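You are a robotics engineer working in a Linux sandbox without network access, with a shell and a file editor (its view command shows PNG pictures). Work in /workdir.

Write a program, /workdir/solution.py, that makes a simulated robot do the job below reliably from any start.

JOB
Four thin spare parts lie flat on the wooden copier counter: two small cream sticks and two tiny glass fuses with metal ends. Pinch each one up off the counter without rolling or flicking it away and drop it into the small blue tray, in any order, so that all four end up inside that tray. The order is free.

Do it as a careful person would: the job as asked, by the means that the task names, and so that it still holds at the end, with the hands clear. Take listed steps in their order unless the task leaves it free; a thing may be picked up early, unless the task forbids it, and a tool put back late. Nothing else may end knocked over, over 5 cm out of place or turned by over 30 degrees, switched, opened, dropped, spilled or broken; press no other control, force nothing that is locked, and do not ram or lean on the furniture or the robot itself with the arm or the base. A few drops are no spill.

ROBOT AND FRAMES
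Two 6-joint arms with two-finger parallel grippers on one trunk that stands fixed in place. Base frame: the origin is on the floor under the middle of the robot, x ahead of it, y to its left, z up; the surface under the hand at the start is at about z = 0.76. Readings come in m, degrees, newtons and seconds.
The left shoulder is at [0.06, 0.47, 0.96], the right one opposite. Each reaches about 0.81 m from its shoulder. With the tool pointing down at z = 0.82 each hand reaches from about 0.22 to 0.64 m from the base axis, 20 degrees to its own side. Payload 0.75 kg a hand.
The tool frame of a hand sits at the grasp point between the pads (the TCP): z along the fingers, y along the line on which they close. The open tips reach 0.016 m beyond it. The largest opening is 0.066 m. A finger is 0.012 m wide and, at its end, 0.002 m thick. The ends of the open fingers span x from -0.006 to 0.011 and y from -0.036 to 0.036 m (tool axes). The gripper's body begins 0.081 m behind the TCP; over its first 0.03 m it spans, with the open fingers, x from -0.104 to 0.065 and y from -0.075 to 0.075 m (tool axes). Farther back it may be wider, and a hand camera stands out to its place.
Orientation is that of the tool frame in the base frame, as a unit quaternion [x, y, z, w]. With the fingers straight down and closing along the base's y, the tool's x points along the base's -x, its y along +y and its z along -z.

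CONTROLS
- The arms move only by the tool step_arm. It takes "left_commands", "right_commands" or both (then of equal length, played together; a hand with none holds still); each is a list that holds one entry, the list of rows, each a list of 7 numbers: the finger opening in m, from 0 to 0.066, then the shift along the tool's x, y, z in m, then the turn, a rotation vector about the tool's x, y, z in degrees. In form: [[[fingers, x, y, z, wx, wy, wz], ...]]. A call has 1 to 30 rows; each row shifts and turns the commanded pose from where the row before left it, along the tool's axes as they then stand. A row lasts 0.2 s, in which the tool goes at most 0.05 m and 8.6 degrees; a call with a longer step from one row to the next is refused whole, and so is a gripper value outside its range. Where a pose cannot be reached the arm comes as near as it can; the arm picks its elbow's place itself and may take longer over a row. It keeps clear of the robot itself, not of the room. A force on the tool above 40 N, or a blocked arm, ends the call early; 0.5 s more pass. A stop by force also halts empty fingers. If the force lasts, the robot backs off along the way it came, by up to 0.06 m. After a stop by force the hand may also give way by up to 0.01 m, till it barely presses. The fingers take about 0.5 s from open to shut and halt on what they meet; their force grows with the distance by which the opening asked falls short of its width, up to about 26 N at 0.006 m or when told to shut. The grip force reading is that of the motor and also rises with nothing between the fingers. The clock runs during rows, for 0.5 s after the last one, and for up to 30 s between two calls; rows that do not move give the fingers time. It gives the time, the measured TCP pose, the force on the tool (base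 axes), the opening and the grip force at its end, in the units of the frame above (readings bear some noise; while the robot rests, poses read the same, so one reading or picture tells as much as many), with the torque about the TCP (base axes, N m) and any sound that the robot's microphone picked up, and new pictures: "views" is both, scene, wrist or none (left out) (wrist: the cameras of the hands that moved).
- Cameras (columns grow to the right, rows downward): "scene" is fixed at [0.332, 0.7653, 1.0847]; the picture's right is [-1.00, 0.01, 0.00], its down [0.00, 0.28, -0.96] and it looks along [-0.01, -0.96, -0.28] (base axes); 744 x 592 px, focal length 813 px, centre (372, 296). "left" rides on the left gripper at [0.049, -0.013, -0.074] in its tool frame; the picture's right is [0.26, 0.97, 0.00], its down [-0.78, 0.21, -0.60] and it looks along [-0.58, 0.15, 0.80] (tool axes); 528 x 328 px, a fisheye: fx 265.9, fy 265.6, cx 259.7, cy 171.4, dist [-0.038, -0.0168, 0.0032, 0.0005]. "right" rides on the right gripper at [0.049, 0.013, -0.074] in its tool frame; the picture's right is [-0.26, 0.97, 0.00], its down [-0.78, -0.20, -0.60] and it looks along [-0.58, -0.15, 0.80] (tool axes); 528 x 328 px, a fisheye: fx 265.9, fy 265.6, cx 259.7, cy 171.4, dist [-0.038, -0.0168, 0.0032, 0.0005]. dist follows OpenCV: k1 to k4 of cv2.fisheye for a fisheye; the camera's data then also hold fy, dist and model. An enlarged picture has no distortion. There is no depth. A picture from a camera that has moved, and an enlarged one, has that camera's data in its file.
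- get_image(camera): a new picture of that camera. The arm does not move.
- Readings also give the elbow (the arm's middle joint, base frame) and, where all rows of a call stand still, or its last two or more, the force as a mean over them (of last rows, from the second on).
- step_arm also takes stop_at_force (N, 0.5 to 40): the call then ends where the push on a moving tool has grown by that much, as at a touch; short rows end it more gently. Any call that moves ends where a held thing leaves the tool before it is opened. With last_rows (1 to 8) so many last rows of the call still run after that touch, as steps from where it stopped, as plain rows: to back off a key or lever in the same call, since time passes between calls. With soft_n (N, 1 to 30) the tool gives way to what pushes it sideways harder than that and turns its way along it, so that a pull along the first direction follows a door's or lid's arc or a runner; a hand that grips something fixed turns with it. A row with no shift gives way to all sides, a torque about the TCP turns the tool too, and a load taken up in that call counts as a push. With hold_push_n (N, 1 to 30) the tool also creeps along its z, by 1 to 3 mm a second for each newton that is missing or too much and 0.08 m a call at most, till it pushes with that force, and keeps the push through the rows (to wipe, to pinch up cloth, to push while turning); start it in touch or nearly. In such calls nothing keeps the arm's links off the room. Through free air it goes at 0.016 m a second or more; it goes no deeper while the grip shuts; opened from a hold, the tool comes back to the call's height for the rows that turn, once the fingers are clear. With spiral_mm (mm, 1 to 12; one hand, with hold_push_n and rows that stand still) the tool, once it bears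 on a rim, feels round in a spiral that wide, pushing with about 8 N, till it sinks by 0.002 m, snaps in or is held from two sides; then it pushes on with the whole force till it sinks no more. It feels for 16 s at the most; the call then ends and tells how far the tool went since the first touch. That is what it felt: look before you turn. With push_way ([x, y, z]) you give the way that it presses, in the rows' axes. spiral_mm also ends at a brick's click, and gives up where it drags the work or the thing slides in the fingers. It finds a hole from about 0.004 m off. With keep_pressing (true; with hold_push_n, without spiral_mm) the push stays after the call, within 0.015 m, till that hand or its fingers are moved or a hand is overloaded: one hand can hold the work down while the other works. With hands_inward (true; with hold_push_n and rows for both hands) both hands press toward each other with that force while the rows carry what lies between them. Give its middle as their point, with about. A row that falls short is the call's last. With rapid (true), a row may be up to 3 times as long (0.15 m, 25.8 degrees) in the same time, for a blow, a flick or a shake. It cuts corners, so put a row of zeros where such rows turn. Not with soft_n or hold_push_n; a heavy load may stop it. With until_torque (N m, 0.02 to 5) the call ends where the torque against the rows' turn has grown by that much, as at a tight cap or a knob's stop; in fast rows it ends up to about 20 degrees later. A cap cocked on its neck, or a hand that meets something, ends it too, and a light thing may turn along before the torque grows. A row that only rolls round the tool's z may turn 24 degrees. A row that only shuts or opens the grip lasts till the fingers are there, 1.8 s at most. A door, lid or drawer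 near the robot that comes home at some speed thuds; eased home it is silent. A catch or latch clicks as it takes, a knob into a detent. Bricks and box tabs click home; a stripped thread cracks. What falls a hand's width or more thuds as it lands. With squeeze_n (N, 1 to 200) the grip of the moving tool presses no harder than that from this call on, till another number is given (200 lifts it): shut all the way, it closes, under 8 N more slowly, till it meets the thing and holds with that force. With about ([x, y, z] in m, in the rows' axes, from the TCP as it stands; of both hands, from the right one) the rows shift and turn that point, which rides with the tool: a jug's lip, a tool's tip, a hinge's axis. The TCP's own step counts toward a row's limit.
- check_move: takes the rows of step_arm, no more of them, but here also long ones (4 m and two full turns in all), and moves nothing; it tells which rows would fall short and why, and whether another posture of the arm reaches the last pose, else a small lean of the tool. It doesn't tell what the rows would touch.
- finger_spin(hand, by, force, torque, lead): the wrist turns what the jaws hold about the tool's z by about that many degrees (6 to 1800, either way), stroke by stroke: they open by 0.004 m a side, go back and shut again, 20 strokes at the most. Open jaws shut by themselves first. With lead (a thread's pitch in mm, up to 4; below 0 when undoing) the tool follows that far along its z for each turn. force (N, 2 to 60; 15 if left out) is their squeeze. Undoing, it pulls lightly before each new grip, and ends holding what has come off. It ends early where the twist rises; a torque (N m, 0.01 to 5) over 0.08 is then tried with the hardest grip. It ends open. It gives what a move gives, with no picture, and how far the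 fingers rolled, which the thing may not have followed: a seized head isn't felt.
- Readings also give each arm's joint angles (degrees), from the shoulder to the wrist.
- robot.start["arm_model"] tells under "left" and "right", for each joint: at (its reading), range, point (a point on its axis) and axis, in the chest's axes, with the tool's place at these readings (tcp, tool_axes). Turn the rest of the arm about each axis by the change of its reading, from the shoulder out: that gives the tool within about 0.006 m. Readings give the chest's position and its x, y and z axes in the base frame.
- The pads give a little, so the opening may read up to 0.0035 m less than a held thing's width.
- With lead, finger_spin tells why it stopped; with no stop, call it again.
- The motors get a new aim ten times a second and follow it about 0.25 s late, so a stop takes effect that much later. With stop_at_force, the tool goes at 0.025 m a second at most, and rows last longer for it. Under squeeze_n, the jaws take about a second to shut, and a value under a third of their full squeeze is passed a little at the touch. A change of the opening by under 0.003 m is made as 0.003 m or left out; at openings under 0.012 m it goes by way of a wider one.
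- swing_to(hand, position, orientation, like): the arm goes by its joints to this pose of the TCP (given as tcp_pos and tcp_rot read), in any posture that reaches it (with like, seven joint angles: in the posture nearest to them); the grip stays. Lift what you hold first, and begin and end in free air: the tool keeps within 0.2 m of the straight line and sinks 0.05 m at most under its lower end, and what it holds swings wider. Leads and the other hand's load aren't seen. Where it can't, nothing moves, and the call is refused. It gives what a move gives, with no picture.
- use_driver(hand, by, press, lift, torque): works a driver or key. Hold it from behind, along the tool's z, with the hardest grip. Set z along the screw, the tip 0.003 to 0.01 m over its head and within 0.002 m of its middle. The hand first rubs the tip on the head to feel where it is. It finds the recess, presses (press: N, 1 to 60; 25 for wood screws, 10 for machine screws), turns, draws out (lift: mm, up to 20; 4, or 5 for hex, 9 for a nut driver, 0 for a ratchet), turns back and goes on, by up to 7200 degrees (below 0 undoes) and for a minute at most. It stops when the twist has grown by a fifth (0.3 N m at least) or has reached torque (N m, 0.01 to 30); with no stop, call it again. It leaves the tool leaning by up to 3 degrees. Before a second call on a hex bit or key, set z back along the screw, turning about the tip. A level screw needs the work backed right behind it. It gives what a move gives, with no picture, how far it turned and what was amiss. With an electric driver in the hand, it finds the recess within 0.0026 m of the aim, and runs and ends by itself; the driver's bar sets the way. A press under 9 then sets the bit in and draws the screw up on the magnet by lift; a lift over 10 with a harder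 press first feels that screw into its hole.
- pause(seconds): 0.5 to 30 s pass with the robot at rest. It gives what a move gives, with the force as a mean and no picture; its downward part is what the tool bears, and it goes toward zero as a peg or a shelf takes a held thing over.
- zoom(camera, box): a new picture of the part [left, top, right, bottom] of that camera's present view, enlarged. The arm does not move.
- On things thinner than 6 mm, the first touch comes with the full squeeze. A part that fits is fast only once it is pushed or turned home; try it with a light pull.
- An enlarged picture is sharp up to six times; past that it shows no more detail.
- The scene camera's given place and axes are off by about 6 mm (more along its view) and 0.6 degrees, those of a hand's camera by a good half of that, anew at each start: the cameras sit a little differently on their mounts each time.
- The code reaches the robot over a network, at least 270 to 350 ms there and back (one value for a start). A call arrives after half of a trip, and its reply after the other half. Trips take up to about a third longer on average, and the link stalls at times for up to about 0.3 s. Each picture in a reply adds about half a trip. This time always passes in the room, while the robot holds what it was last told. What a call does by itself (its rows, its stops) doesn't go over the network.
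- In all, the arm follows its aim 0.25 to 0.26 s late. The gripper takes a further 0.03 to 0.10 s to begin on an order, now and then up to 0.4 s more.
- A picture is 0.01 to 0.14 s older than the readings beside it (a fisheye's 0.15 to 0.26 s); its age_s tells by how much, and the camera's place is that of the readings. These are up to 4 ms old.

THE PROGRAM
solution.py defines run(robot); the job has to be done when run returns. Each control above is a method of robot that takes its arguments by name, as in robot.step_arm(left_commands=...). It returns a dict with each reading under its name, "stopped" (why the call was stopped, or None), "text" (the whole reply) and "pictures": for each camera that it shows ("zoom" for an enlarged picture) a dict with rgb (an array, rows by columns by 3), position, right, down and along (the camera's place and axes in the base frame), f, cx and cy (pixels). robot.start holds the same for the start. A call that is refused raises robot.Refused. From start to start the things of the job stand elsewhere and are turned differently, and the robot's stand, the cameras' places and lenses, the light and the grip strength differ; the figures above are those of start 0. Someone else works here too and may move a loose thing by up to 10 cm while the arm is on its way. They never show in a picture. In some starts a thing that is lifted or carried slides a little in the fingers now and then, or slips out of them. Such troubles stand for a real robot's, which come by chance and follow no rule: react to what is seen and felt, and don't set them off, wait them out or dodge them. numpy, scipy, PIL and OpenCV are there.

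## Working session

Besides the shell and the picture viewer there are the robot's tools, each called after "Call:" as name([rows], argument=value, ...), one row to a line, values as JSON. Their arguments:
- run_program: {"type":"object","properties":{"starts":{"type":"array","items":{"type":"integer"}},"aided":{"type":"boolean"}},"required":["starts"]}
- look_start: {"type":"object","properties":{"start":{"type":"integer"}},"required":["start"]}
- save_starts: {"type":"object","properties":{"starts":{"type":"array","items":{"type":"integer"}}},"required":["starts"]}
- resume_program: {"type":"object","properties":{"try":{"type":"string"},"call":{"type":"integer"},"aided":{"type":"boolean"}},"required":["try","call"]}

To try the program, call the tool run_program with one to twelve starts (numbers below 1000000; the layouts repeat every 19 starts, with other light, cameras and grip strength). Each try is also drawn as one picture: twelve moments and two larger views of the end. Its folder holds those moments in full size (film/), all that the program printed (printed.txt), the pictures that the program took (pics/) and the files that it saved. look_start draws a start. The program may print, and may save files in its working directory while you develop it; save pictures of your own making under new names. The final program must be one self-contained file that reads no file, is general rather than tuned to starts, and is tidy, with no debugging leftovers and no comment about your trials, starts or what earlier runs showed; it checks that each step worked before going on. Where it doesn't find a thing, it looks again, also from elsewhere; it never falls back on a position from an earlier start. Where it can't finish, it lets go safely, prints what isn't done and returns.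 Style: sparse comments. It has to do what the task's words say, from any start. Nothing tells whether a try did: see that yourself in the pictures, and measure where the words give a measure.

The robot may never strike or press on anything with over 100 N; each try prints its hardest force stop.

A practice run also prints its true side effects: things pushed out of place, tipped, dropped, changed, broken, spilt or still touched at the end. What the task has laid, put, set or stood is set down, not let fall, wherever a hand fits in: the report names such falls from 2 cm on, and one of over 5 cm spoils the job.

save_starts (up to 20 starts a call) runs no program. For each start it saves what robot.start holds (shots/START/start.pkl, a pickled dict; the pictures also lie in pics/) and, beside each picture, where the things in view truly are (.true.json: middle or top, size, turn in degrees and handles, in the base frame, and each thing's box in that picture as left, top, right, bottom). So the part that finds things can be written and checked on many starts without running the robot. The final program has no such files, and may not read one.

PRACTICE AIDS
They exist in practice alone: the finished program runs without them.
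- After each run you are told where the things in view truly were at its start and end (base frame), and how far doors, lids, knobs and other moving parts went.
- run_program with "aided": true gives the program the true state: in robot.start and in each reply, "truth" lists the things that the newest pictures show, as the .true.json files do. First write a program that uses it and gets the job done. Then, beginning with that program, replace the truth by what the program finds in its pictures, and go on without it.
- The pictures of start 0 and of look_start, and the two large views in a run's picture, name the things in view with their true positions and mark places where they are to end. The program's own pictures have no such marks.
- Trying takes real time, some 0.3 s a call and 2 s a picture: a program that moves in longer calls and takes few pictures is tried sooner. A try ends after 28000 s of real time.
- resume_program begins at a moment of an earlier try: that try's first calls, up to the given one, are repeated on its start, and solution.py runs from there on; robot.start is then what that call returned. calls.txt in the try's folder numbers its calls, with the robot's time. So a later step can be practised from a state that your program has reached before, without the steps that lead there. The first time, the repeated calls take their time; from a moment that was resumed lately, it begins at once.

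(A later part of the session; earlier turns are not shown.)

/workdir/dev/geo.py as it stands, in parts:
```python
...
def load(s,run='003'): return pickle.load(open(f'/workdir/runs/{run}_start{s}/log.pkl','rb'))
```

```bash
cd /workdir; cat src/c_arm.py src/d_plan.py
```

```text
class Arm:
    """One arm. Its hand's pose is the true one: the readings, set right by the gauge."""

    def __init__(self, robot, side):
        self.robot, self.side, self.sign = robot, side, 1 if side == "left" else -1
        self.shoulder = np.array([0.06, 0.47 * self.sign, 0.96])
        self.twist, self.rise = Rot.identity(), 0.0
        self.lens = np.array([0.049, -0.013 * self.sign, -0.0735]) - PINCH_POINT
        mount = Rot.align_vectors([[0.256 * self.sign, 0.9667, 0], [-0.577, 0.153 * self.sign, 0.802]], [[1, 0, 0], UP])
        self.mount = mount[0].as_matrix()
        self.way = np.zeros(6)
        self.picture = robot.start["pictures"][side]
        self.read(robot.start)
        self.command, self.opening = self.reading, OPEN
        self.tray = None

    def read(self, reply):
        self.reading = np.array(reply[f"{self.side}_tcp_pos"]), Rot.from_quat(reply[f"{self.side}_tcp_rot"])
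        self.width = reply[f"{self.side}_grip_width"]

    def wrist(self, position, rotation):
        return position - HAND * rotation.apply(UP) - self.shoulder

    def joints(self, position, rotation):
        x, y, z = self.wrist(position, rotation)
        reach = min(np.linalg.norm([x, y, z]), UPPER_ARM + FOREARM - 0.001)
        bend = np.arccos((reach ** 2 - UPPER_ARM ** 2 - FOREARM ** 2) / (2 * UPPER_ARM * FOREARM))
        lift = np.arctan2(z, np.hypot(x, y)) + np.arctan2(FOREARM * np.sin(bend), UPPER_ARM + FOREARM * np.cos(bend))
        forearm = Rot.from_euler("ZY", [np.arctan2(y, x), bend - lift])
        wrist = (forearm.inv() * rotation * Rot.from_euler("y", -np.pi / 2)).as_euler("XYX")
        return np.array([np.arctan2(y, x), lift, bend, *wrist])

    def pose(self, joints):
        waist, lift, bend = joints[:3]
        out, up = UPPER_ARM * unit(lift) + FOREARM * unit(lift - bend)
        rotation = Rot.from_euler("ZY", [waist, bend - lift]) * Rot.from_euler("XYX", joints[3:])
        rotation = rotation * Rot.from_euler("y", np.pi / 2)
        return self.shoulder + np.r_[out * unit(waist), up] + HAND * rotation.apply(UP), rotation

    def error(self, position, rotation):
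        """How the hand is turned from its reading; this swings along with the waist."""
        wrist = self.wrist(position, rotation)
        waist = swing(np.arctan2(wrist[..., 1], wrist[..., 0]))
        return waist * self.twist * waist.inv()

    def correct(self, turn, rise):
        wrist = self.wrist(*self.reading)
        waist = swing(np.arctan2(wrist[1], wrist[0]))
        self.twist, self.rise = waist.inv() * turn * waist * self.twist, self.rise + rise

    def hand(self):
        rotation = self.error(*self.reading) * self.reading[1]
        return self.reading[0] + UP * self.rise + rotation.apply(PINCH_POINT), rotation

    def reading_for(self, tip, rotation):
        position, read = tip - UP * self.rise - rotation.apply(PINCH_POINT), rotation
        for _ in range(3):
            read = self.error(position, read).inv() * rotation
        return position, read

    def reach(self, tip, rotation):
        return np.linalg.norm(self.wrist(*self.reading_for(tip, rotation)), axis=-1)

    def bearing(self, point):
        return np.arctan2(point[..., 1] - self.shoulder[1], point[..., 0] - self.shoulder[0])

    def outward(self, tip, angle):
        """The turn that points the fingers away from the shoulder."""
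        axis = swing(self.bearing(tip)).apply([0, -1, 0])
        return Rot.from_rotvec(axis * np.asarray(angle)[..., None])

    def eased(self, tip, rotation):
        """The rotation, leaned outward as far as an easy reach needs."""
        for angle in np.radians(np.arange(0, 50, 2)):
            leaned = self.outward(tip, angle) * rotation
            if self.reach(tip, leaned) < EASY_REACH:
                return leaned
        raise Setback("it is out of reach")

    def follow(self, poses, opening=None, rest=0, **options):
        self.opening = self.opening if opening is None else float(np.clip(opening, 0, OPEN))
        rows, (position, rotation) = [], self.command
        for goal, goal_rotation in poses:
            shift, turn = goal - position, (rotation.inv() * goal_rotation).as_rotvec()
            count = int(max(np.linalg.norm(shift) / 0.045, np.linalg.norm(turn) / 0.14)) + 1
            for _ in range(count):
                rows.append([self.opening, *rotation.inv().apply(shift / count).tolist(), *np.degrees(turn / count).tolist()])
                rotation = rotation * Rot.from_rotvec(turn / count)
            position = goal
        rows += [[self.opening] + [0.0] * 6] * rest
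        for first in range(0, len(rows), 30):
            reply = self.robot.step_arm(**{f"{self.side}_commands": [rows[first:first + 30]]}, **options)
            self.read(reply)
            if reply["stopped"]:
                self.command, self.way = self.reading, np.zeros(6)
                raise Setback(f"the {self.side} arm was stopped: {reply['stopped']}")
        self.command = position, rotation

    def move(self, tip, rotation, opening=None, pace=0.03):
        """Go straight to a hand pose, leading each joint by the lag that its friction gives it."""
        ends = self.reading, self.reading_for(tip, rotation)
        first, last = (self.joints(*end) for end in ends)
        start, goal = (p + r.apply(PINCH_POINT) for p, r in ends)
        count = int(max(np.linalg.norm(goal - start) / pace, np.abs(last - first).max() / 0.12)) + 1
        poses, farthest, lag = [], first, first - self.joints(*self.command)
        for share in np.arange(1, count + 1) / count:
            turned = self.pose(first + share * (last - first))[1]
            joints = self.joints(start + share * (goal - start) - turned.apply(PINCH_POINT), turned)
            way = np.sign(joints - farthest)
            back = (way != self.way) & (np.abs(joints - farthest) > REVERSAL)
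            self.way[back], lag[back] = way[back], np.where(way > 0, LAG_RISING, LAG_FALLING)[back]
            farthest = np.where(way == self.way, joints, farthest)
            poses.append(self.pose(joints - lag))
        self.follow(poses, opening, rest=int(count > 2))

    def sink(self, tip, rotation, depth):
        """A small step down that also makes up most of the sideways miss."""
        now = self.hand()[0]
        self.move(now + np.r_[0.7 * (tip - now)[:2], -depth], rotation, pace=0.006)

    def ease_off(self, height):
        self.follow([(self.command[0] + UP * height, self.command[1])])

    def lift(self, height):
        tip, rotation = self.hand()
        if tip[2] < COUNTER + 0.025:
            clear = tip + rotation.apply(UP) * (COUNTER + 0.03 - tip[2]) / rotation.apply(UP)[2]
            self.move(clear, rotation, pace=0.008)
            tip = clear
        if tip[2] < COUNTER + height - 0.01:
            tip = above(tip[:2], height)
            self.move(tip, self.eased(tip, rotation), pace=0.02)

    def travel(self, tip, rotation, opening=None):
        """Go to a pose by way of a safe height."""
        self.lift(TRAVEL)
        over = above(tip[:2], max(TRAVEL, tip[2] - COUNTER))
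        self.move(over, self.eased(over, rotation), opening)
        if abs(self.width - self.opening) > 0.004:
            self.follow([], rest=2)
        if tip[2] < over[2] - 0.002:
            self.move(tip, rotation, pace=0.02)

    def overlook(self, xy, height, yaw):
        """Hover with open fingers so that the camera has this spot in the clear part of its view."""
        tip = above(xy, height)
        for _ in range(4):
            rotation = self.eased(tip, swing(yaw) * DOWN)
            ray, lens = rotation.apply([-0.3, 0, 1]), tip + rotation.apply(self.lens)
            tip = tip + above(xy) - (lens + ray * (COUNTER - lens[2]) / ray[2])
        self.travel(tip, self.eased(tip, rotation), OPEN)

    def view(self, picture):
        tip, rotation = self.hand()
        knuckles = [[0.017, self.width / 2 + 0.055, -0.065], [-0.04, self.width / 2 + 0.055, -0.075]]
        fingers = [np.vstack([finger_points(self.width, side, (0, 0.056, 0.075)), np.multiply(knuckles, [1, side, 1])])
                   for side in (-1, 1)]
        return View(picture, tip + rotation.apply(self.lens), rotation.as_matrix() @ self.mount,
                    [tip + rotation.apply(finger) for finger in fingers])

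    def zoom(self, points):
        reply = self.robot.zoom(camera=self.side, box=self.view(self.picture).box(points))
        return self.view(reply["pictures"]["zoom"])

    def look(self, xy, half):
        return self.zoom(above(grid(xy, np.broadcast_to(half, 2), np.min(half) / 2).reshape(-1, 2)))

    def find_lens(self):
        tip, rotation = self.hand()
        around = list(product((-0.016, 0.022), (-self.width / 2 - 0.016, self.width / 2 + 0.016), (0,)))
        picture = self.zoom(tip + rotation.apply(around)).picture
        lens = lens_by_fingertips(View(picture, self.lens, self.mount), self.width)
        self.lens = self.lens if lens is None else lens
        return lens is not None


def hand_points(opening):
    """Points on the fingers and under the rails and cameras, and the extra room that each one asks for."""
    heights = (0, 0.004, 0.008, 0.012, 0.016, 0.02, 0.026, 0.033, 0.042, 0.056, 0.075)
    body = [*product((-0.03, 0.03), (-0.078, 0, 0.078), (-0.09,)), *product((0.065,), (-0.035, 0.035), (-0.08,)),
            *product((-0.12,), (-0.06, 0.06), (-0.115,))]
    points = np.vstack([finger_points(opening, -1, heights), finger_points(opening, 1, heights), body])
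    return points, -0.06 * points[:, 2]


def clearance(points, tray, parts):
    height = points[..., 2] - COUNTER
    outside = tray.distance(points[..., :2])
    gap = np.maximum(np.maximum(outside, -outside - TRAY_WALL), height - TRAY_RIM)
    for part in parts:
        gap = np.minimum(gap, np.maximum(part.distance(points[..., :2]), height - part.size[2] - TRAY_FLOOR))
    return gap


def shortfall(gap, wanted):
    return np.maximum(wanted - gap, 0) / 0.001


def strain(arm, tips, rotations):
    """The cost of reaching these poses; infinite where the arm can't."""
    reach = arm.reach(tips, rotations)
    ahead = rotations.apply([-1, 0, 0])
    spin = np.abs(wrap(np.arctan2(ahead[:, 1], ahead[:, 0]) - arm.bearing(tips)))
    outward, sideways, _ = swing(-arm.bearing(tips)).apply(rotations.apply(UP)).T
    cost = (outward / np.where(outward > 0, 0.35, 0.2)) ** 2 + (sideways / 0.3) ** 2
    cost += 0.5 * (spin / (np.pi / 2)) ** 2 + 0.1 * shortfall(-reach, -EASY_REACH)
    return np.where((reach < FULL_REACH) & (spin < np.radians(150)), cost, np.inf)


@dataclass
class Pinch:
    yaw: float
    tilt: Rot
    offset: np.ndarray
    width: float
    opening: float
    cost: float

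    def pose(self, part, height=0.0):
        """The hand's pose for this part, drawn back along the fingers to a height."""
        heading = swing(self.yaw + wrap(part.yaw - self.yaw, np.pi / 2))
        rotation = heading * self.tilt
        along = rotation.apply(UP)
        return above(part.xy) + heading.apply(self.offset) + along * height / along[2], rotation


def plan_pinch(arm, part, others, clutter=None):
    """The best way to pinch a part, by its sides or by its ends; None if there is no safe one."""
    best = None
    for quarter, play in product(range(4), (0.014, 0.009)):
        yaw, by_ends = part.yaw + quarter * np.pi / 2, quarter % 2
        width = part.size[1 - by_ends]
        opening = width + play
        shifts = np.linspace(-1, 1, 3) * 0.002 if by_ends else np.linspace(-1, 1, 7) * (part.size[0] / 2 - 0.008)
        most_roll = np.arcsin(0.4 * part.size[2] / (width + play / 2))
        lean, roll, shift = np.array(list(product(np.radians(np.arange(-30, 41, 5)),
                                                  np.linspace(-1, 1, 3 if by_ends else 5) * most_roll, shifts))).T
        tilts = Rot.from_euler("YX", np.c_[-lean, roll]) * DOWN
        offsets = np.c_[shift + 0.003 * np.clip(lean / 0.26, -1, 1), 0 * shift,
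                        0.005 * np.abs(np.sin(lean)) + opening / 2 * np.abs(np.sin(roll))]
        tips, rotations = above(part.xy) + swing(yaw).apply(offsets), swing(yaw) * tilts
        cost = (strain(arm, tips, rotations) + 3 * by_ends + 2 * (play < 0.01)
                + 2 * (roll / most_roll) ** 2 + (1 + by_ends) * (shift / shifts[-1]) ** 2)
        points, extra = hand_points(opening)
        points = tips[:, None] + points @ rotations.as_matrix().transpose(0, 2, 1)
        gap = (clearance(points, arm.tray, others) - extra).min(1)
        cost += np.where(gap > -0.001, 0.5 * shortfall(gap, 0.005) ** 2, np.inf)
        if clutter:
            cost += np.minimum(0.15 * shortfall((clutter.clearance(points) - extra).min(1), 0.005) ** 2, 40)
        i = cost.argmin()
        if cost[i] < (best.cost if best else np.inf):
            best = Pinch(yaw, tilts[int(i)], offsets[i], width, opening, cost[i])
    return best


def plan_release(arm, held, opening, inside):
    """The hand's pose that has the held points just over a free spot of the tray's floor."""
    spots = grid(arm.tray.xy, TRAY_HALF - 0.025, 0.012, arm.tray.yaw).reshape(-1, 2)
    ahead = arm.hand()[1].apply([-1, 0, 0])
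    now = np.arctan2(ahead[1], ahead[0])
    hand, extra = hand_points(opening)
    best = np.inf, None
    for yaw, lean in product(now + np.radians(np.arange(-180, 180, 15)), np.radians(np.arange(-10, 41, 5))):
        rotation = arm.outward(above(arm.tray.xy), lean) * swing(yaw) * DOWN
        load, points = rotation.apply(held), rotation.apply(hand)
        height = TRAY_FLOOR + 0.005 - min(load[:, 2].min(), points[:, 2].min())
        tips = above(spots - load[:, :2].mean(0), height)
        cost = strain(arm, tips, Rot.concatenate([rotation] * len(tips)))
        cost += 200 * (height + load[:, 2].mean()) + 0.3 * abs(wrap(yaw - now))
        if cost.min() > best[0]:
            continue
        wall = np.minimum((clearance(tips[:, None] + points, arm.tray, ()) - extra).min(1),
                          -TRAY_WALL - arm.tray.distance((tips[:, None] + load)[..., :2]).max(1))
        cost += np.where(wall > 0.002, 0.1 * shortfall(wall, 0.011) ** 2, np.inf)
        low = tips[:, None, :2] + np.vstack([load, points[hand[:, 2] == 0]])[:, :2]
        for part in inside:
            cost += 0.04 * shortfall(arm.tray.place(part).distance(low).min(1), 0.008) ** 2
        if cost.min() < best[0]:
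            best = cost.min(), (tips[cost.argmin()], rotation)
    if best[1] is None:
        raise Setback("the tray is out of reach")
    return best[1]
```

```bash
cd /workdir; cat src/e_job.py; cat build.sh; cat dev/z_debug.py; cat dev/summ.py dev/show.py dev/lib.py
```

```text
class Job:
    def __init__(self, robot):
        self.robot = robot
        self.arms = [Arm(robot, "left"), Arm(robot, "right")]
        self.busy = None
        self.loose, self.inside, self.setbacks, self.dropped = [], [], [], 0

    def park(self, arm):
        arm.travel(above([0.33, 0.33 * arm.sign], 0.22), DOWN, OPEN)

    def use(self, arm):
        if self.busy not in (arm, None):
            self.park(self.busy)
        self.busy = arm

    def scene_tray(self):
        return find_tray(View(self.robot.get_image(camera="scene")["pictures"]["scene"]))

    def gauge(self, arm, scene=None):
        """Look at the tray from above: where it is, what lies in it and how the hand really stands."""
        guess = arm.tray or scene
        for turn in (0, 0, 0.9, -0.9, 0):
            spot = guess.xy if guess else AREA.mean(0)
            arm.overlook(spot, 0.15, arm.bearing(spot) + turn)
            if not arm.tray:
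                arm.find_lens()
            view = arm.look(spot, 0.1)
            rough = match_tray(view, guess)
            found = rough and gauge_by_tray(view, arm.reading[0] + UP * arm.rise, rough)
            if found:
                tilt, rise, tray = found
                turn = wrap(scene.yaw - tray.yaw, np.pi) if scene else 0
                turn, pivot = turn * (abs(turn) < 0.14), arm.reading[0][:2]
                arm.correct(swing(turn) * tilt, rise)
                arm.tray = Tray(pivot + turn2(turn) @ (tray.xy - pivot), tray.yaw + turn)
                self.inside = tray_contents(arm.view(view.picture), arm.tray)
                return
            guess = rough or self.scene_tray()
        raise Setback("the tray can't be made out")

    def note(self, arm, parts):
        for part in sorted(parts, key=lambda p: p.misfit):
            twins = [p for p in self.loose if np.linalg.norm(part.xy - p.xy) < 0.015]
            if arm.tray.distance(part.xy) > 0 and all(part.misfit < p.misfit for p in twins):
                self.loose = [p for p in self.loose if p not in twins] + [part]

    def survey(self, arm, x, y, height, yaw):
        self.use(arm)
        tip = above([x, y * arm.sign], height)
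        arm.travel(tip, arm.eased(tip, swing(yaw * arm.sign) * DOWN), OPEN)
        centre, half = np.array([0.46, y * arm.sign]), np.array([0.21, 0.17])
        self.note(arm, find_parts(arm.look(centre, half), centre, half))

    def look_around(self, arm, spot):
        arm.overlook(spot, 0.2, arm.bearing(spot))
        self.note(arm, find_parts(arm.look(spot, 0.12), spot, (0.13, 0.13)))

    def sight(self, arm, part, half, slack, kind=None):
        """Measure the part anew; also gives the view and the other parts in it."""
        view = arm.look(part.xy, half)
        parts = [p for p in find_parts(view, part.xy, (half, half), kind) if arm.tray.distance(p.xy) > 0]
        found = min(parts, key=lambda p: np.linalg.norm(p.xy - part.xy), default=None)
        if not found or np.linalg.norm(found.xy - part.xy) > slack:
            raise Setback("the part isn't where it was seen")
        return found, view, [p for p in parts if p is not found]

    def touch_down(self, arm, pinch, part, step=0.0025):
        """Sink in small steps till the fingertips stay behind on the counter, then ease the push."""
        tip, rotation = pinch.pose(part)
        heights = [arm.hand()[0][2] - tip[2]]
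        while heights[-1] > -0.012 and len(heights) < 25:
            arm.sink(*pinch.pose(part, max(heights[-1] - step, 0)), step)
            heights.append(arm.hand()[0][2] - tip[2])
            steps = 2 if heights[-1] < 0.0015 else 4
            if len(heights) > steps and np.ptp(heights[-1 - steps:]) < 0.0012:
                if heights[-1] > 0.005:
                    raise Setback("a fingertip met something above the counter")
                arm.ease_off((steps - 1) * step)
                return heights[-1]
        raise Setback("the fingertips didn't meet the counter")

    def line_up(self, arm, pinch, part):
        """Bring the fingertips down on the counter on either side of the part."""
        for _ in range(3):
            arm.move(*pinch.pose(part, 0.018), pace=0.012)
            part = self.sight(arm, part, 0.032, 0.008, part.kind)[0]
            tip, rotation = pinch.pose(part, 0.009)
            arm.sink(tip, rotation, max(arm.hand()[0][2] - tip[2], 0))
            self.touch_down(arm, pinch, part)
            part = self.sight(arm, part, 0.032, 0.012, part.kind)[0]
            tip, rotation = arm.hand()
            along, across, _ = np.abs(rotation.inv().apply(tip - pinch.pose(part)[0]))
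            if across < 0.0035 and along < (0.003 if pinch.width > 0.02 else 0.006):
                return part
            arm.lift(0.03)
        raise Setback("the fingers can't be lined up")

    def pick(self, arm, part):
        arm.overlook(part.xy, TRAVEL, arm.bearing(part.xy))
        part, view, others = self.sight(arm, part, 0.07, 0.04)
        arm.tray = find_tray(view, arm.tray) or arm.tray
        clutter = Clutter(view, part.xy, others + [part], arm.tray)
        pinch = plan_pinch(arm, part, others, clutter)
        if not pinch:
            raise Setback("there is no room to pinch the part")
        arm.travel(*pinch.pose(part, 0.045), pinch.opening)
        part = self.line_up(arm, pinch, self.sight(arm, part, 0.04, 0.012, part.kind)[0])
        tip, rotation = arm.hand()
        held = rotation.inv().apply(part.points() - tip)
        arm.follow([], 0, rest=8, squeeze_n=SQUEEZE)
        self.check_hold(arm, pinch)
        arm.lift(CARRY)
        self.check_hold(arm, pinch)
        return pinch, held

    def check_hold(self, arm, pinch):
        if not -0.0045 < arm.width - pinch.width < 0.003:
            raise Setback("the part isn't held")

    def put(self, arm, pinch, held):
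        opening = pinch.width + 0.008
        for _ in range(4):
            tip, rotation = plan_release(arm, held, opening, self.inside)
            over = above(tip[:2], CARRY + max(0, tip[2] - COUNTER - 0.015))
            arm.move(over, rotation, pace=0.02)
            self.check_hold(arm, pinch)
            tray = find_tray(arm.look(arm.tray.xy, 0.1), arm.tray)
            if tray is None:
                arm.tray = self.scene_tray() or arm.tray
                continue
            shift = np.linalg.norm(tray.hull() - arm.tray.hull(), axis=1).max()
            tip[:2] += tray.xy - arm.tray.xy
            arm.tray = tray
            if shift < 0.008:
                break
        else:
            raise Setback("the tray isn't under the hand")
        arm.move(above(tip[:2], 0.028), rotation, pace=0.012)
        arm.move(tip, rotation, pace=0.008)
        arm.follow([], opening, rest=3)
        self.dropped += 1
        arm.lift(TRAVEL)

    def let_go(self, arm):
        if arm.opening == 0:
            arm.follow([], max(arm.width, 0.006) + 0.008, rest=3)
        arm.lift(TRAVEL)

    def fetch(self, part):
        def cost(arm):
            pinch = plan_pinch(arm, part, ())
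            return (pinch.cost if pinch else 100) + 10 * np.linalg.norm(part.xy - arm.shoulder[:2])

        arm = min(self.arms, key=cost)
        self.use(arm)
        self.loose = [p for p in self.loose if np.linalg.norm(p.xy - part.xy) > 0.015]
        try:
            self.put(arm, *self.pick(arm, part))
        except Setback as setback:
            print(f"Setback: {setback}")
            self.setbacks.append(part.xy)
            self.let_go(arm)
            self.look_around(arm, arm.hand()[0][:2])
        else:
            self.gauge(arm)

    def doubt(self, part):
        return part.misfit + 0.15 * sum(np.linalg.norm(part.xy - xy) < 0.02 for xy in self.setbacks)

    def done(self):
        return min(self.dropped, len(self.inside)) >= PARTS

    def run(self):
        for arm in self.arms:
            self.park(arm)
        scene = self.scene_tray()
        for arm in self.arms:
            self.use(arm)
            self.gauge(arm, scene)
            for station in STATIONS[0]:
                self.survey(arm, *station)
        for stations, limit in zip(STATIONS[1:], (0.75, 1.0, 1.1)):
            while not self.done() and self.loose and min(map(self.doubt, self.loose)) < limit:
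                self.fetch(min(self.loose, key=self.doubt))
            if self.done():
                break
            for arm, station in product(sorted(self.arms, key=lambda a: a is not self.busy), stations):
                self.survey(arm, *station)
        self.park(self.busy)
        print(f"dropped {self.dropped}, counted {len(self.inside)}")


STATIONS = [[(0.34, 0.10, 0.22, 0), (0.34, 0.28, 0.22, 0)], [(0.42, 0.15, 0.2, 0), (0.42, 0.32, 0.2, 0)],
            [(0.34, 0.18, 0.2, -0.5)], []]


def run(robot):
    Job(robot).run()
#!/bin/bash
cd /workdir
if [ "$1" = final ]; then cat src/*.py | grep -v "part.dbg" > solution.py; else cat src/*.py $1 dev/z_debug.py > solution.py; fi
python3 -c "import solution" && wc -l solution.py


# ---------------- development hooks ----------------
import pickle as _pk, traceback as _tb, functools as _ft
np.set_printoptions(precision=1, suppress=True, linewidth=220)
_LOG = open("log.txt", "w"); _VIEWS = []; _ST = {"truth": {}, "n": 0, "t": 0, "reply": None}
def _log(*a): print(f"[{_ST['n']:3d} t{_ST['t']:.0f}]", *a, file=_LOG, flush=True)
def _fmt(x):
    if isinstance(x, Part): return f"{x.kind}{x.xy*1000} y{np.degrees(x.yaw):.0f} m{x.misfit:.2f} {np.array2string(np.array(getattr(x,'dbg',[0])),precision=2)}"
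    if isinstance(x, Tray): return f"tray{x.xy*1000} y{np.degrees(x.yaw):.1f}"
    if isinstance(x, Pinch):
        e = np.degrees((x.tilt * DOWN.inv()).as_euler("YXZ"))
        return f"pinch yaw{np.degrees(x.yaw):.0f} lean{-e[0]:.0f} roll{e[1]:.0f} off{x.offset*1000} w{x.width*1000:.0f} open{x.opening*1000:.0f} cost{x.cost:.1f}"
    if isinstance(x, Arm): return x.side
    if isinstance(x, (View, Clutter, Job)): return "."
    if isinstance(x, Rot): return f"R{np.degrees((x * DOWN.inv()).as_euler('ZYX'))}"
    if isinstance(x, np.ndarray): return str(x * 1000) if x.size < 7 else "arr"
    if isinstance(x, (list, tuple)): return "(" + ", ".join(map(_fmt, x)) + ")"
    if isinstance(x, float): return f"{x:.4f}"
    return str(x)
def _trace(f, name, pre=False):
    @_ft.wraps(f)
    def g(*a, **k):
        if pre: _log(">>", name, _fmt(a))
        try: r = f(*a, **k)
        except Setback as e:
            _log("!!", name, e); raise
        if not pre or r is not None: _log("  ", name, "->", _fmt(r))
        return r
    return g
for _n in ("find_parts", "find_tray", "plan_pinch", "plan_release", "tray_contents"): globals()[_n] = _trace(globals()[_n], _n)
for _n, _f in list(vars(Job).items()):
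    if callable(_f) and _n not in ("__init__", "use", "check_hold", "run", "sight", "scene_tray", "note", "doubt", "done"): setattr(Job, _n, _trace(_f, _n, True))
_move = Arm.move
def _m(self, tip, rotation, *a, **k):
    _move(self, tip, rotation, *a, **k); r = _ST["reply"]
    _log("      move", self.side[0], (tip - UP * COUNTER) * 1000, _fmt(rotation), "miss", (self.hand()[0] - tip) * 1000, f"D{self.reach(tip, rotation):.3f}", "F", np.array(r[self.side + "_force"]), f"w{self.width*1000:.1f} g{r[self.side+'_gripper_force']}")
Arm.move = _m
_correct = Arm.correct
def _c(self, turn, rise):
    _correct(self, turn, rise); _log("   correct", self.side, np.degrees(self.twist.as_rotvec()), f"rise{self.rise*1000:.1f}", "lens", self.lens * 1000)
Arm.correct = _c
_zoom = Arm.zoom
def _z(self, points):
    v = _zoom(self, points); import inspect
    tag = "/".join(f.function for f in inspect.stack()[1:9] if f.function not in ("g", "look", "run", "_run", "<module>", "_run_code", "_run_module_code"))
    pic = dict(v.picture); pic["rgb"] = cv2.imencode(".jpg", pic["rgb"], [cv2.IMWRITE_JPEG_QUALITY, 97, cv2.IMWRITE_JPEG_SAMPLING_FACTOR, cv2.IMWRITE_JPEG_SAMPLING_FACTOR_444])[1]
    _VIEWS.append(dict(n=_ST["n"], tag=tag, side=self.side, va=(pic, v.position, v.axes, v.fingers), tip=self.hand()[0], centre=points.mean(0), tray=self.tray and (self.tray.xy, self.tray.yaw), truth=_ST["reply"].get("truth")))
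    _log("      zoom", len(_VIEWS) - 1, tag)
    return v
Arm.zoom = _z
class _Robot:
    def __init__(s, r): s.r, s.start, s.Refused = r, r.start, r.Refused
    def __getattr__(s, name):
        def call(**k):
            o = getattr(s.r, name)(**k); _ST["n"] += 1; _ST["t"] = o.get("t", _ST["t"]); _ST["reply"] = o
            if o.get("stopped"): _log("STOPPED", o["text"][:700])
            if name == "step_arm" and all(not any(row[1:]) for key in k if key.endswith("commands") for row in k[key][0]):
                sd = [key for key in k if key.endswith("commands")][0][:-9]
                _log("      grip", k[sd + "_commands"][0][0][0], "->", o[sd + "_grip_width"], o[sd + "_gripper_force"], o[sd + "_tcp_pos"], o[sd + "_force"])
            if "heard" in o.get("text", "") or "sound" in o.get("text", ""): _log("SOUND", [l for l in o["text"].split("\n") if "sound" in l or "heard" in l])
            return o
        return call
_run = run
def run(robot):
    try: _run(_Robot(robot))
    except Exception:
        _log(_tb.format_exc()); print(_tb.format_exc()[-600:])
    _log("END"); _pk.dump(_VIEWS, open("views.pkl", "wb"))
import sys,re,glob
for d in sys.argv[1:]:
  for f in sorted(glob.glob(f'/workdir/runs/{d}*/log.txt')):
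    print('==',f.split('/')[-2]); L=[l.rstrip() for l in open(f)]; out='';z='';inpick=False;steps=0
    for i,l in enumerate(L):
        b=re.sub(r'\s+',' ',l[l.find(']')+1:]).strip().replace('[ ','[')
        if b.startswith('zoom'): z=b.split()[1]
        if b.startswith('>> pick'):
            print(out) if out else 0; m=re.search(r'(left|right), (\w+\[.*?\]) y(\S+) m(\S+)',b); out=f' {l[1:4]} {m[1][0]} {m[2]} m{m[4]}'; inpick=True
        elif b.startswith('plan_pinch') and inpick: out+=' |'+b[19:]; inpick=False
        elif b.startswith('>> fetch'): inpick=False
        elif b.startswith('>> touch_down'): steps=0
        elif b.startswith('move'): steps+=1; mv=b
        elif b.startswith('touch_down ->'): out+=f' |touch {float(b.split()[-1])*1000:.1f} n{steps} miss'+re.search(r'miss (\[.*?\])',mv)[1]+' Fz'+re.search(r'F \[.* (\S+?) ?\]',mv)[1]
        elif b.startswith('grip 0.0 '): out+=' |w'+b.split()[3]
        elif b.startswith('!!') and not b.startswith('!! line') and not b.startswith('!! touch'): out+=f' |{b} z{z}'
        elif b.startswith('tray_contents'): out+=f' |in{b.count("[")//2} z{z}'
        elif b.startswith('>> survey') and out[-2:]!='|S': out+=' |S'
        elif b.startswith(('SOUND','Trace')): out+=' |'+b[:100]
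    print(out)
from lib import *
ims=[];V=None
for a in sys.argv[1:]:
    if 'start' in a: V=views(a); r=a
    else: ims.append(label(V[int(a)]['view'].rgb,f"{r[9:]}:{a} {V[int(a)]['tag'].split('/')[0]}"))
sheet(ims)
import sys,time,pickle,glob,json
exec(''.join(open(f).read() for f in sorted(glob.glob('/workdir/src/*.py'))))
np.set_printoptions(precision=2,suppress=True,linewidth=220)
def views(run):
    V=pickle.load(open(f'/workdir/runs/{run}/views.pkl','rb'))
    for v in V:
        pic=dict(v['va'][0]); pic['rgb']=cv2.imdecode(pic['rgb'],1); v['view']=View(pic,*v['va'][1:])
    return V
def sheet(ims,name='m1',cols=4,size=390):
    ims=[cv2.resize(i,(size,size),interpolation=cv2.INTER_AREA) for i in ims]
    while len(ims)%cols: ims.append(np.zeros_like(ims[0]))
    cv2.imwrite(f'/workdir/pics/{name}.png',np.vstack([np.hstack(ims[i:i+cols]) for i in range(0,len(ims),cols)])[...,::-1])
def label(im,t):
    im=im.copy(); cv2.putText(im,t,(5,22),0,0.7,(0,255,0),2); return im
```

```bash
cd /workdir; python3 dev/summ.py 008; cd dev; python3 show.py 008_start17 12 13 30 31 008_start0 25 26 27 28; python3 -c "
import pickle
L=pickle.load(open('layouts.pkl','rb'))
print(type(L)); print(L[0] if not isinstance(L,dict) else list(L.items())[0])"
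```

```text
== 008_start0
 |in0 z1 |S |in0 z5 |S
  19 l stick[531.2 192.2] m0.31 | yaw244 lean-0 roll0 off[0. 0. 0.] w8 open22 cost0.5 |touch -0.5 n6 miss[0.7 -1. 2. ] Fz6.3 |w0.0072 |in1 z13
  48 r stick[476.4 -274.5] m0.36 | yaw314 lean-0 roll0 off[0. 0. 0.] w40 open54 cost3.3 |touch 3.5 n6 miss[0.9 0.9 2.8] Fz20.5 |w0.0394 |in2 z19
  77 l fuse[371. 218.] m0.39 | yaw256 lean5 roll-6 off[-1.7 -0. 1.4] w6 open20 cost1.2 |!! pick the part isn't where it was seen z22
  88 l fuse[425.3 140.2] m0.42 | yaw72 lean-5 roll-6 off[1.7 0. 1.4] w6 open20 cost1.6 |touch -1.1 n6 miss[0.5 0.1 2.5] Fz14.6 |w0.0115 |!! pick the part isn't held z27
 111 r fuse[410.3 -115.6] m0.46 | yaw132 lean-0 roll0 off[0. 0. 0.] w6 open20 cost0.5 |touch 4.2 n5 miss[1. 0.5 2.5] Fz14.1 |w0.0056 |in3 z34 |S
 147 l fuse[421.7 140.4] m0.31 | yaw73 lean-10 roll0 off[0.7 0. 0.9] w6 open20 cost1.3 |touch -1.6 n5 miss[0.5 -0.9 2.4] Fz11.9 |w0.0057 |in4 z44
== 008_start10
 |in0 z1 |S |in0 z5 |S
  19 l stick[353.1 128.8] m0.30 | yaw-13 lean-10 roll0 off[6. 0. 0.9] w8 open22 cost1.2 |touch 4.0 n6 miss[0.6 -0.5 2.5] Fz19.4 |w0.0071 |in1 z13
  48 r stick[568.2 -44.9] m0.34 | yaw57 lean35 roll0 off[-1. -0. 2.9] w8 open22 cost2.9 |touch -3.0 n7 miss[1.3 1.3 2. ] Fz2.2 |w0.0071 |in2 z19
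  78 l fuse[412.1 109.6] m0.43 | yaw-51 lean-0 roll0 off[0. 0. 0.] w6 open20 cost0.0 |touch 1.5 n4 miss[0.1 0.1 2.3] Fz16.8 |w0.0057 |in3 z25
 106 r fuse[565.7 -96.7] m0.59 |!! pick the part isn't where it was seen z26
 110 r fuse[491.3 -67.7] m0.39 | yaw-48 lean-10 roll6 off[6. 0. 1.9] w6 open20 cost4.2 |touch -4.4 n7 miss[-1. 0.1 2.5] Fz14.1 |w0.0063 |in4 z34
== 008_start13
 |in0 z1 |S |in0 z5 |S
  19 l stick[486.6 90. ] m0.28 | yaw260 lean10 roll0 off[2. 0. 0.9] w8 open22 cost0.5 |!! pick the part isn't where it was seen z10
  30 l fuse[479. 129.7] m0.33 | yaw39 lean-0 roll0 off[0. 0. 0.] w6 open20 cost0.4 |touch -1.5 n5 miss[-0.3 -0.7 2.3] Fz14.7 |w0.0054 |in1 z19
  62 r stick[415.7 -122.8] m0.36 | yaw-14 lean-25 roll7 off[9. 0. 3.2] w8 open17 cost12.9 |touch -1.7 n6 miss[-0.1 0.1 2.4] Fz15.4 |w0.0072 |in2 z25
  90 r fuse[357.9 -152.6] m0.40 | yaw86 lean-0 roll0 off[0. 0. 0.] w6 open20 cost0.1 |touch 0.2 n5 miss[-0.2 -0. 2.4] Fz17.3 |w0.0057 |in3 z32
 121 l stick[398.8 61.6] m0.45 | yaw262 lean-0 roll0 off[0. 0. 0.] w8 open22 cost0.1 |touch -3.0 n6 miss[0.6 -0.3 2.2] Fz12.3 |w0.0072 |in4 z41
== 008_start17
 |in0 z5 |S |in0 z9 |S
  24 r stick[339.4 -128.9] m0.40 | yaw89 lean-0 roll0 off[0. 0. 0.] w8 open22 cost40.1 |!! pick the part isn't where it was seen z13
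  33 l fuse[411.1 160.4] m0.41 | yaw-23 lean-0 roll0 off[0. 0. 0.] w6 open20 cost0.0 |touch -1.8 n5 miss[0. -1.1 2.4] Fz12.1 |w0.0056 |in1 z20
  61 r fuse[503.8 -173.4] m0.47 | yaw36 lean-0 roll0 off[0. 0. 0.] w6 open20 cost0.0 |touch 0.2 n5 miss[0.4 0.6 2.4] Fz12.6 |w0.0053 |in2 z26
  88 r stick[336.5 -78.5] m0.50 | yaw90 lean-0 roll0 off[0. 0. 0.] w8 open22 cost40.1 |!! pick the part isn't where it was seen z28
  97 r stick[342.4 -130.6] m0.35 | yaw93 lean-0 roll0 off[0. 0. 0.] w8 open22 cost40.1 |!! pick the part isn't where it was seen z31
 107 l stick[576.8 237.4] m0.64 | yaw-30 lean10 roll0 off[2. 0. 0.9] w8 open22 cost0.4 |touch -0.3 n6 miss[0.6 -0.2 2.5] Fz8.8 |w0.007 |in3 z38
 137 r stick[337.9 -130.6] m0.35 | yaw90 lean-5 roll7 off[-5. -0. 1.5] w8 open17 cost32.8 |touch 1.5 n6 miss[0.8 0.9 2.4] Fz18.3 |w0.0073 |in4 z44
<class 'dict'>
(0, [{'name': 'bridge saddle', 'centre': [0.53, 0.192, 0.762], 'size': [0.008, 0.04, 0.004], 'yaw': 154.0, 'tilt': 0, 'foot_top_z': [0.76, 0.764]}, {'name': 'bridge saddle', 'centre': [0.48, -0.275, 0.762], 'size': [0.008, 0.04, 0.004], 'yaw': -46.0, 'tilt': 0, 'foot_top_z': [0.76, 0.764], 'box': [188, 139, 211, 154]}, {'name': 'glass fuse', 'centre': [0.371, 0.22, 0.763], 'size': [0.007, 0.032, 0.007], 'yaw': 166.0, 'tilt': 0, 'foot_top_z': [0.76, 0.767], 'box': [458, 44, 472, 53]}, {'name': 'glass fuse', 'centre': [0.413, -0.113, 0.763], 'size': [0.007, 0.032, 0.007], 'yaw': 40.0, 'tilt': 0, 'foot_top_z': [0.76, 0.767], 'box': [281, 79, 298, 97]}, {'name': 'label dish', 'centre': [0.415, 0.057, 0.77], 'size': [0.13, 0.1, 0.02], 'yaw': 11.0, 'tilt': 0, 'foot_top_z': [0.76, 0.78], 'box': [353, 19, 430, 102]}, {'name': 'card in a pouch', 'centre': [0.45, 0.35, 0.761], 'size': [0.15, 0.105, 0.001], 'yaw': -87.0, 'tilt': 0, 'foot_top_z':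 [0.76, 0.761], 'box': [460, 34, 529, 126]}, {'name': 'rubber stamp', 'centre': [0.53, -0.32, 0.799], 'size': [0.062, 0.032, 0.078], 'yaw': -90.0, 'tilt': 0, 'foot_top_z': [0.76, 0.838], 'handles': [[0.53, -0.32, 0.821]], 'box': [171, 166, 204, 207]}, {'name': 'card in a pouch', 'centre': [0.45, 0.52, 0.761], 'size': [0.15, 0.105, 0.001], 'yaw': -90.0, 'tilt': 0, 'foot_top_z': [0.76, 0.761], 'box': [504, 52, 536, 112]}, {'name': 'index card', 'centre': [0.43, -0.43, 0.761], 'size': [0.127, 0.076, 0.002], 'yaw': -90.0, 'tilt': 0, 'foot_top_z': [0.76, 0.762], 'box': [82, 114, 148, 167]}, {'name': 'comb punch', 'centre': [np.float64(0.73), np.float64(0.07), 0.81], 'size': [0.34, 0.26, 0.1], 'yaw': -90}, {'name': 'pouch press', 'centre': [np.float64(0.709), np.float64(0.44), 0.81], 'size': [0.28, 0.243, 0.1], 'yaw': -90}])
```

View /workdir/pics/m1.png

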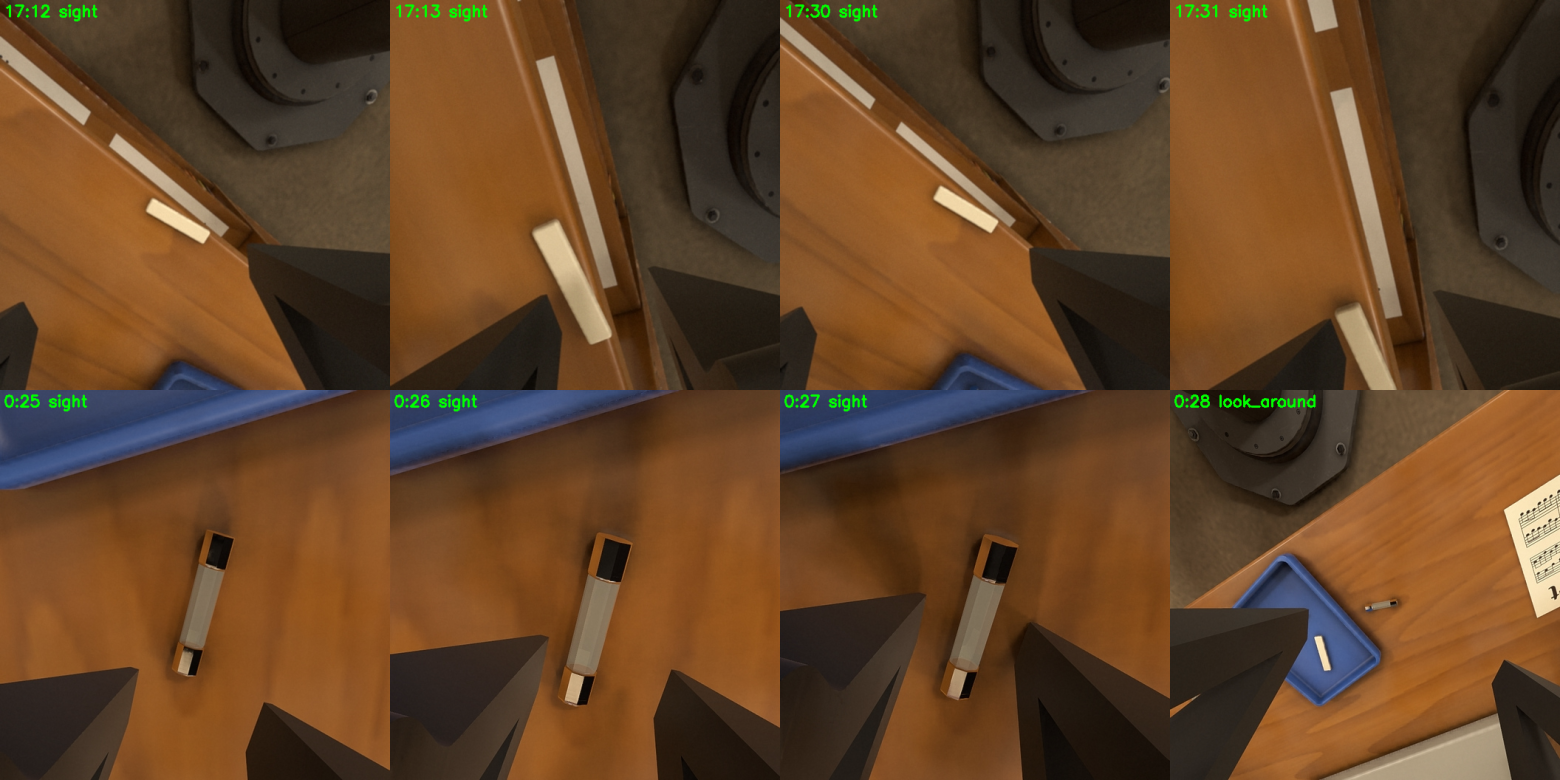

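```bash
cd /workdir; awk '/^\[ 9[0-9] |^\[10[0-9] /' runs/008_start0/log.txt | cut -c1-230; echo; awk '/^\[ 2[4-9] |^\[ 3[0-2] /' runs/008_start17/log.txt | cut -c1-250; cd dev; python3 -c "
import pickle
L=pickle.load(open('layouts.pkl','rb'))
for k,v in L.items():
    print(k,[(t['name'][:6],[round(1000*float(c)) for c in t['centre'][:2]],t['yaw']) for t in v if t['name'] in('bridge saddle','glass fuse','label dish')])"
```

```text
[ 90 t159]       zoom 24 sight/pick/fetch
[ 90 t159]    find_parts -> (fuse[422.5 141.3] y72 m0.29 [32.    6.    1.05  0.05 -0.34 -1.18  0.    0.11])
[ 90 t159]    find_tray -> tray[414.4  55.4] y-169.0
[ 90 t159]    plan_pinch -> pinch yaw72 lean-5 roll-6 off[1.7 0.  1.4] w6 open20 cost1.6
[ 91 t166]       move l [420.1 148.  120. ] R[71.7  5.  -5.6] miss [1.7 1.1 2.2] D0.475 F [ 15.3 -13.3  -1.7] w21.9 g0.0
[ 92 t167]       move l [420.1 148.   46.4] R[71.7  5.  -5.6] miss [0.5 0.2 3.3] D0.459 F [ 3.4 -2.6  6.7] w21.9 g0.1
[ 93 t167]       zoom 25 sight/pick/fetch
[ 93 t167]    find_parts -> (fuse[421.8 138.5] y72 m0.28 [31.75  6.    1.08 -0.01 -0.34 -1.32  0.    0.22])
[ 93 t167] >> line_up (., left, pinch yaw72 lean-5 roll-6 off[1.7 0.  1.4] w6 open20 cost1.6, fuse[421.8 138.5] y72 m0.28 [31.75  6.    1.08 -0.01 -0.34 -1.32  0.    0.22])
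[ 94 t170]       move l [421.1 142.1  19.4] R[71.7  5.  -5.6] miss [-2.1  2.6 -3.1] D0.461 F [-5.5  6.4  4.8] w21.9 g0.1
[ 95 t170]       zoom 26 sight/line_up/pick/fetch
[ 95 t170]    find_parts -> (fuse[422.  139.1] y73 m0.28 [31.5   5.88  1.09  0.05 -0.34 -1.31  0.    0.28])
[ 96 t172]       move l [421.  142.6  10.4] R[72.5  5.  -5.6] miss [-2.3 -0.2 -1.2] D0.460 F [-9.3  9.4  4.3] w21.9 g0.2
[ 96 t172] >> touch_down (., left, pinch yaw72 lean-5 roll-6 off[1.7 0.  1.4] w6 open20 cost1.6, fuse[422.  139.1] y73 m0.28 [31.5   5.88  1.09  0.05 -0.34 -1.31  0.    0.28])
[ 97 t173]       move l [421.1 141.7   6.7] R[72.5  5.  -5.6] miss [ 0.5 -0.  -0.1] D0.460 F [-10.1   8.2   4.4] w21.9 g0.0
[ 98 t174]       move l [422.1 141.2   4.2] R[72.5  5.  -5.6] miss [ 0.2 -0.2  0.3] D0.461 F [-9.6  6.9  4.9] w21.9 g0.1
[ 99 t176]       move l [422.4 140.9   2. ] R[72.5  5.  -5.6] miss [-0.4  0.5 -0. ] D0.462 F [-11.5  11.2   4.3] w21.9 g0.0
[100 t177]       move l [422.4 140.9  -0.5] R[72.5  5.  -5.6] miss [ 0.6 -0.   1.1] D0.462 F [-14.   11.2   4.5] w22.1 g0.3
[101 t178]       move l [422.6 140.8  -1.9] R[72.5  5.  -5.6] miss [0.1 0.3 2.2] D0.462 F [-17.6  14.5  11.7] w20.7 g3.4
[102 t179]       move l [422.6 140.8  -2.2] R[72.5  5.  -5.6] miss [0.5 0.1 2.5] D0.462 F [-4.3  5.  14.6] w21.1 g3.9
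[103 t180]    touch_down -> -0.0011
[104 t180]       zoom 27 sight/line_up/pick/fetch
[104 t180]    find_parts -> (fuse[422.1 139.4] y75 m0.30 [31.25  5.62  1.01  0.26 -0.32 -1.21  0.    0.31])
[104 t180]    line_up -> fuse[422.1 139.4] y75 m0.30 [31.25  5.62  1.01  0.26 -0.32 -1.21  0.    0.31]
[105 t188]       grip 0.0 -> 0.0115 8.5 [0.4195, 0.1483, 0.776] [-9.7, 5.4, 20.2]
[105 t188] !! pick the part isn't held
[105 t188] >> let_go (., left)
[106 t190]       grip 0.0195 -> 0.0206 3.1 [0.4242, 0.1466, 0.7769] [-8.0, 9.7, 11.1]
[107 t192]       move l [421.7 143.4  30. ] R[72.6  5.1 -5.8] miss [ 1.8 -1.5  3. ] D0.460 F [ 7.  -6.9 -8.3] w19.6 g0.0
[108 t194]       move l [421.7 143.4 120. ] R[72.6  5.1 -5.8] miss [-1.   1.8 -0.5] D0.477 F [-0.5  1.5 -8.9] w19.6 g0.1
[108 t194] >> look_around (., left, [420.7 145.3])
[109 t198]       move l [393.1 185.4 200. ] R[-42.   0.   0.] miss [ 0.7 -1.6  2.5] D0.494 F [-2.5  2.1 -9.4] w66.0 g0.2

[ 24 t42]       zoom 11 survey
[ 24 t42]    find_parts -> (stick[ 339.4 -128.9] y-82 m0.40 [41.    9.38  0.75  0.57 -0.34 -1.14  0.    0.05], stick[ 520.6 -280.1] y-85 m0.82 [40.5   7.5   0.36  0.51 -0.34 -1.2   0.    3.14])
[ 24 t42] >> fetch (., stick[ 339.4 -128.9] y-82 m0.40 [41.    9.38  0.75  0.57 -0.34 -1.14  0.    0.05])
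[ 24 t42]    plan_pinch -> pinch yaw-82 lean35 roll0 off[3.  0.  2.9] w8 open22 cost2.8
[ 24 t42]    plan_pinch -> pinch yaw98 lean-0 roll0 off[0. 0. 0.] w8 open22 cost0.1
[ 24 t42] >> pick (., right, stick[ 339.4 -128.9] y-82 m0.40 [41.    9.38  0.75  0.57 -0.34 -1.14  0.    0.05])
[ 25 t48]       move r [ 339.6 -154.5  120. ] R[50.7  0.   0. ] miss [ 1.8 -2.5  0.3] D0.453 F [-10.  -10.7   0.7] w66.1 g0.1
[ 26 t48]       zoom 12 sight/pick/fetch
[ 26 t48]    find_parts -> (stick[ 329.6 -139.8] y89 m0.32 [38.75  7.75  0.95  0.51 -0.31 -1.29  0.    0.14], stick[ 329.7 -163.1] y88 m0.47 [43.    7.75  1.02  0.56 -0.27 -1.24  0.    0.07])
[ 26 t48]    find_tray -> None
[ 26 t48]    plan_pinch -> pinch yaw89 lean-0 roll0 off[0. 0. 0.] w8 open22 cost40.1
[ 27 t52]       move r [ 329.6 -139.8  120. ] R[89.1  0.   0. ] miss [-1.1  1.8  2.2] D0.456 F [-7.7 -8.2  0.3] w22.4 g0.0
[ 28 t54]       move r [ 329.6 -139.8   45. ] R[89.1  0.   0. ] miss [-1.4 -2.2 -2.8] D0.439 F [-0.7  0.4  4.6] w22.4 g0.1
[ 29 t54]       zoom 13 sight/pick/fetch
[ 29 t54]    find_parts -> (stick[ 341.9 -130.7] y-83 m0.37 [41.    9.    0.82  0.38 -0.39 -1.11  0.    0.73])
[ 29 t54] !! pick the part isn't where it was seen
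[ 29 t54] >> let_go (., right)
[ 30 t57]       move r [ 328.2 -142.   120. ] R[89.4  0.4  0. ] miss [ 0.9 -2.7  1.1] D0.455 F [ 0.1 -0.8 -9.7] w22.4 g0.1
[ 30 t57] >> look_around (., right, [ 329.1 -144.7])
[ 31 t59]       move r [ 313.9 -188.8  200. ] R[50.4  0.   0. ] miss [-4.  -3.3  0.4] D0.445 F [ 9.8 11.8 -0.8] w66.1 g0.1
[ 32 t59]       zoom 14 look_around/fetch
[ 32 t59]    find_parts -> (stick[ 342.4 -130.6] y-82 m0.35 [39.25  9.75  0.85  0.55 -0.34 -1.15  0.    0.08])
[ 32 t59] >> fetch (., fuse[411.1 160.4] y-20 m0.41 [34.5   7.    0.73  0.03 -0.3  -1.07  0.    0.24])
[ 32 t59]    plan_pinch -> pinch yaw-20 lean-0 roll0 off[0. 0. 0.] w6 open20 cost0.0
[ 32 t59]    plan_pinch -> None
[ 32 t59] >> park (., right)
0 [('bridge', [530, 192], 154.0), ('bridge', [480, -275], -46.0), ('glass ', [371, 220], 166.0), ('glass ', [413, -113], 40.0), ('label ', [415, 57], 11.0)]
1 [('bridge', [563, 122], 132.0), ('bridge', [459, -150], -150.0), ('glass ', [551, 248], 14.0), ('glass ', [453, -290], -68.0), ('label ', [435, -29], 123.0)]
2 [('bridge', [358, 43], 130.0), ('bridge', [481, -118], 83.0), ('glass ', [542, 101], -101.0), ('glass ', [490, -248], -34.0), ('label ', [393, -83], -85.0)]
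3 [('bridge', [401, 302], 160.0), ('bridge', [492, -131], -137.0), ('glass ', [451, 276], -16.0), ('glass ', [452, -49], 128.0), ('label ', [408, 88], -119.0)]
4 [('bridge', [308, -17], 55.0), ('bridge', [323, -121], -59.0), ('glass ', [445, 179], -17.0), ('glass ', [394, -383], 150.0), ('label ', [459, -9], 113.0)]
5 [('bridge', [335, 248], 140.0), ('bridge', [310, -206], -33.0), ('glass ', [471, 181], 97.0), ('glass ', [382, -175], -71.0), ('label ', [363, -15], -172.0)]
6 [('bridge', [483, -7], -172.0), ('bridge', [507, -142], 52.0), ('glass ', [303, 178], -30.0), ('glass ', [396, -209], -19.0), ('label ', [343, -48], -60.0)]
7 [('bridge', [328, 149], 108.0), ('bridge', [483, -175], 35.0), ('glass ', [475, 221], -101.0), ('glass ', [419, -267], -15.0), ('label ', [379, 21], -103.0)]
8 [('bridge', [479, 143], 73.0), ('bridge', [530, -178], -65.0), ('glass ', [351, 166], -143.0), ('glass ', [486, -215], -53.0), ('label ', [400, -85], 61.0)]
9 [('bridge', [479, 119], -167.0), ('bridge', [491, -146], -77.0), ('glass ', [574, 198], 20.0), ('glass ', [523, -267], -162.0), ('label ', [523, -22], -130.0)]
10 [('bridge', [352, 123], -104.0), ('bridge', [567, -48], 147.0), ('glass ', [410, 104], 40.0), ('glass ', [561, -96], 42.0), ('label ', [414, -23], -96.0)]
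11 [('bridge', [339, -16], -163.0), ('bridge', [314, -287], 36.0), ('glass ', [351, 40], 148.0), ('glass ', [309, -188], -162.0), ('label ', [459, -68], -79.0)]
12 [('bridge', [431, 209], 90.0), ('bridge', [612, -123], -60.0), ('glass ', [561, 147], 96.0), ('glass ', [589, -238], 35.0), ('label ', [477, 34], -120.0)]
13 [('bridge', [489, 95], -11.0), ('bridge', [422, -120], -107.0), ('glass ', [479, 136], -52.0), ('glass ', [362, -149], -5.0), ('label ', [443, -58], -1.0)]
14 [('bridge', [379, 81], -16.0), ('bridge', [481, -123], -51.0), ('glass ', [395, 168], -81.0), ('glass ', [572, -125], -156.0), ('label ', [499, -5], -7.0)]
15 [('bridge', [485, 165], -164.0), ('bridge', [340, -107], 135.0), ('glass ', [416, 168], 143.0), ('glass ', [356, -210], 162.0), ('label ', [464, -107], 89.0)]
16 [('bridge', [325, 153], -7.0), ('bridge', [477, -142], 83.0), ('glass ', [471, 256], 164.0), ('glass ', [544, -140], -109.0), ('label ', [344, 9], -164.0)]
17 [('bridge', [568, 234], 60.0), ('bridge', [340, -127], 8.0), ('glass ', [404, 163], -112.0), ('glass ', [497, -173], 126.0), ('label ', [461, 4], -84.0)]
18 [('bridge', [472, 128], -158.0), ('bridge', [503, -234], 92.0), ('glass ', [352, 195], 119.0), ('glass ', [346, -144], 17.0), ('label ', [415, 17], -20.0)]
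```

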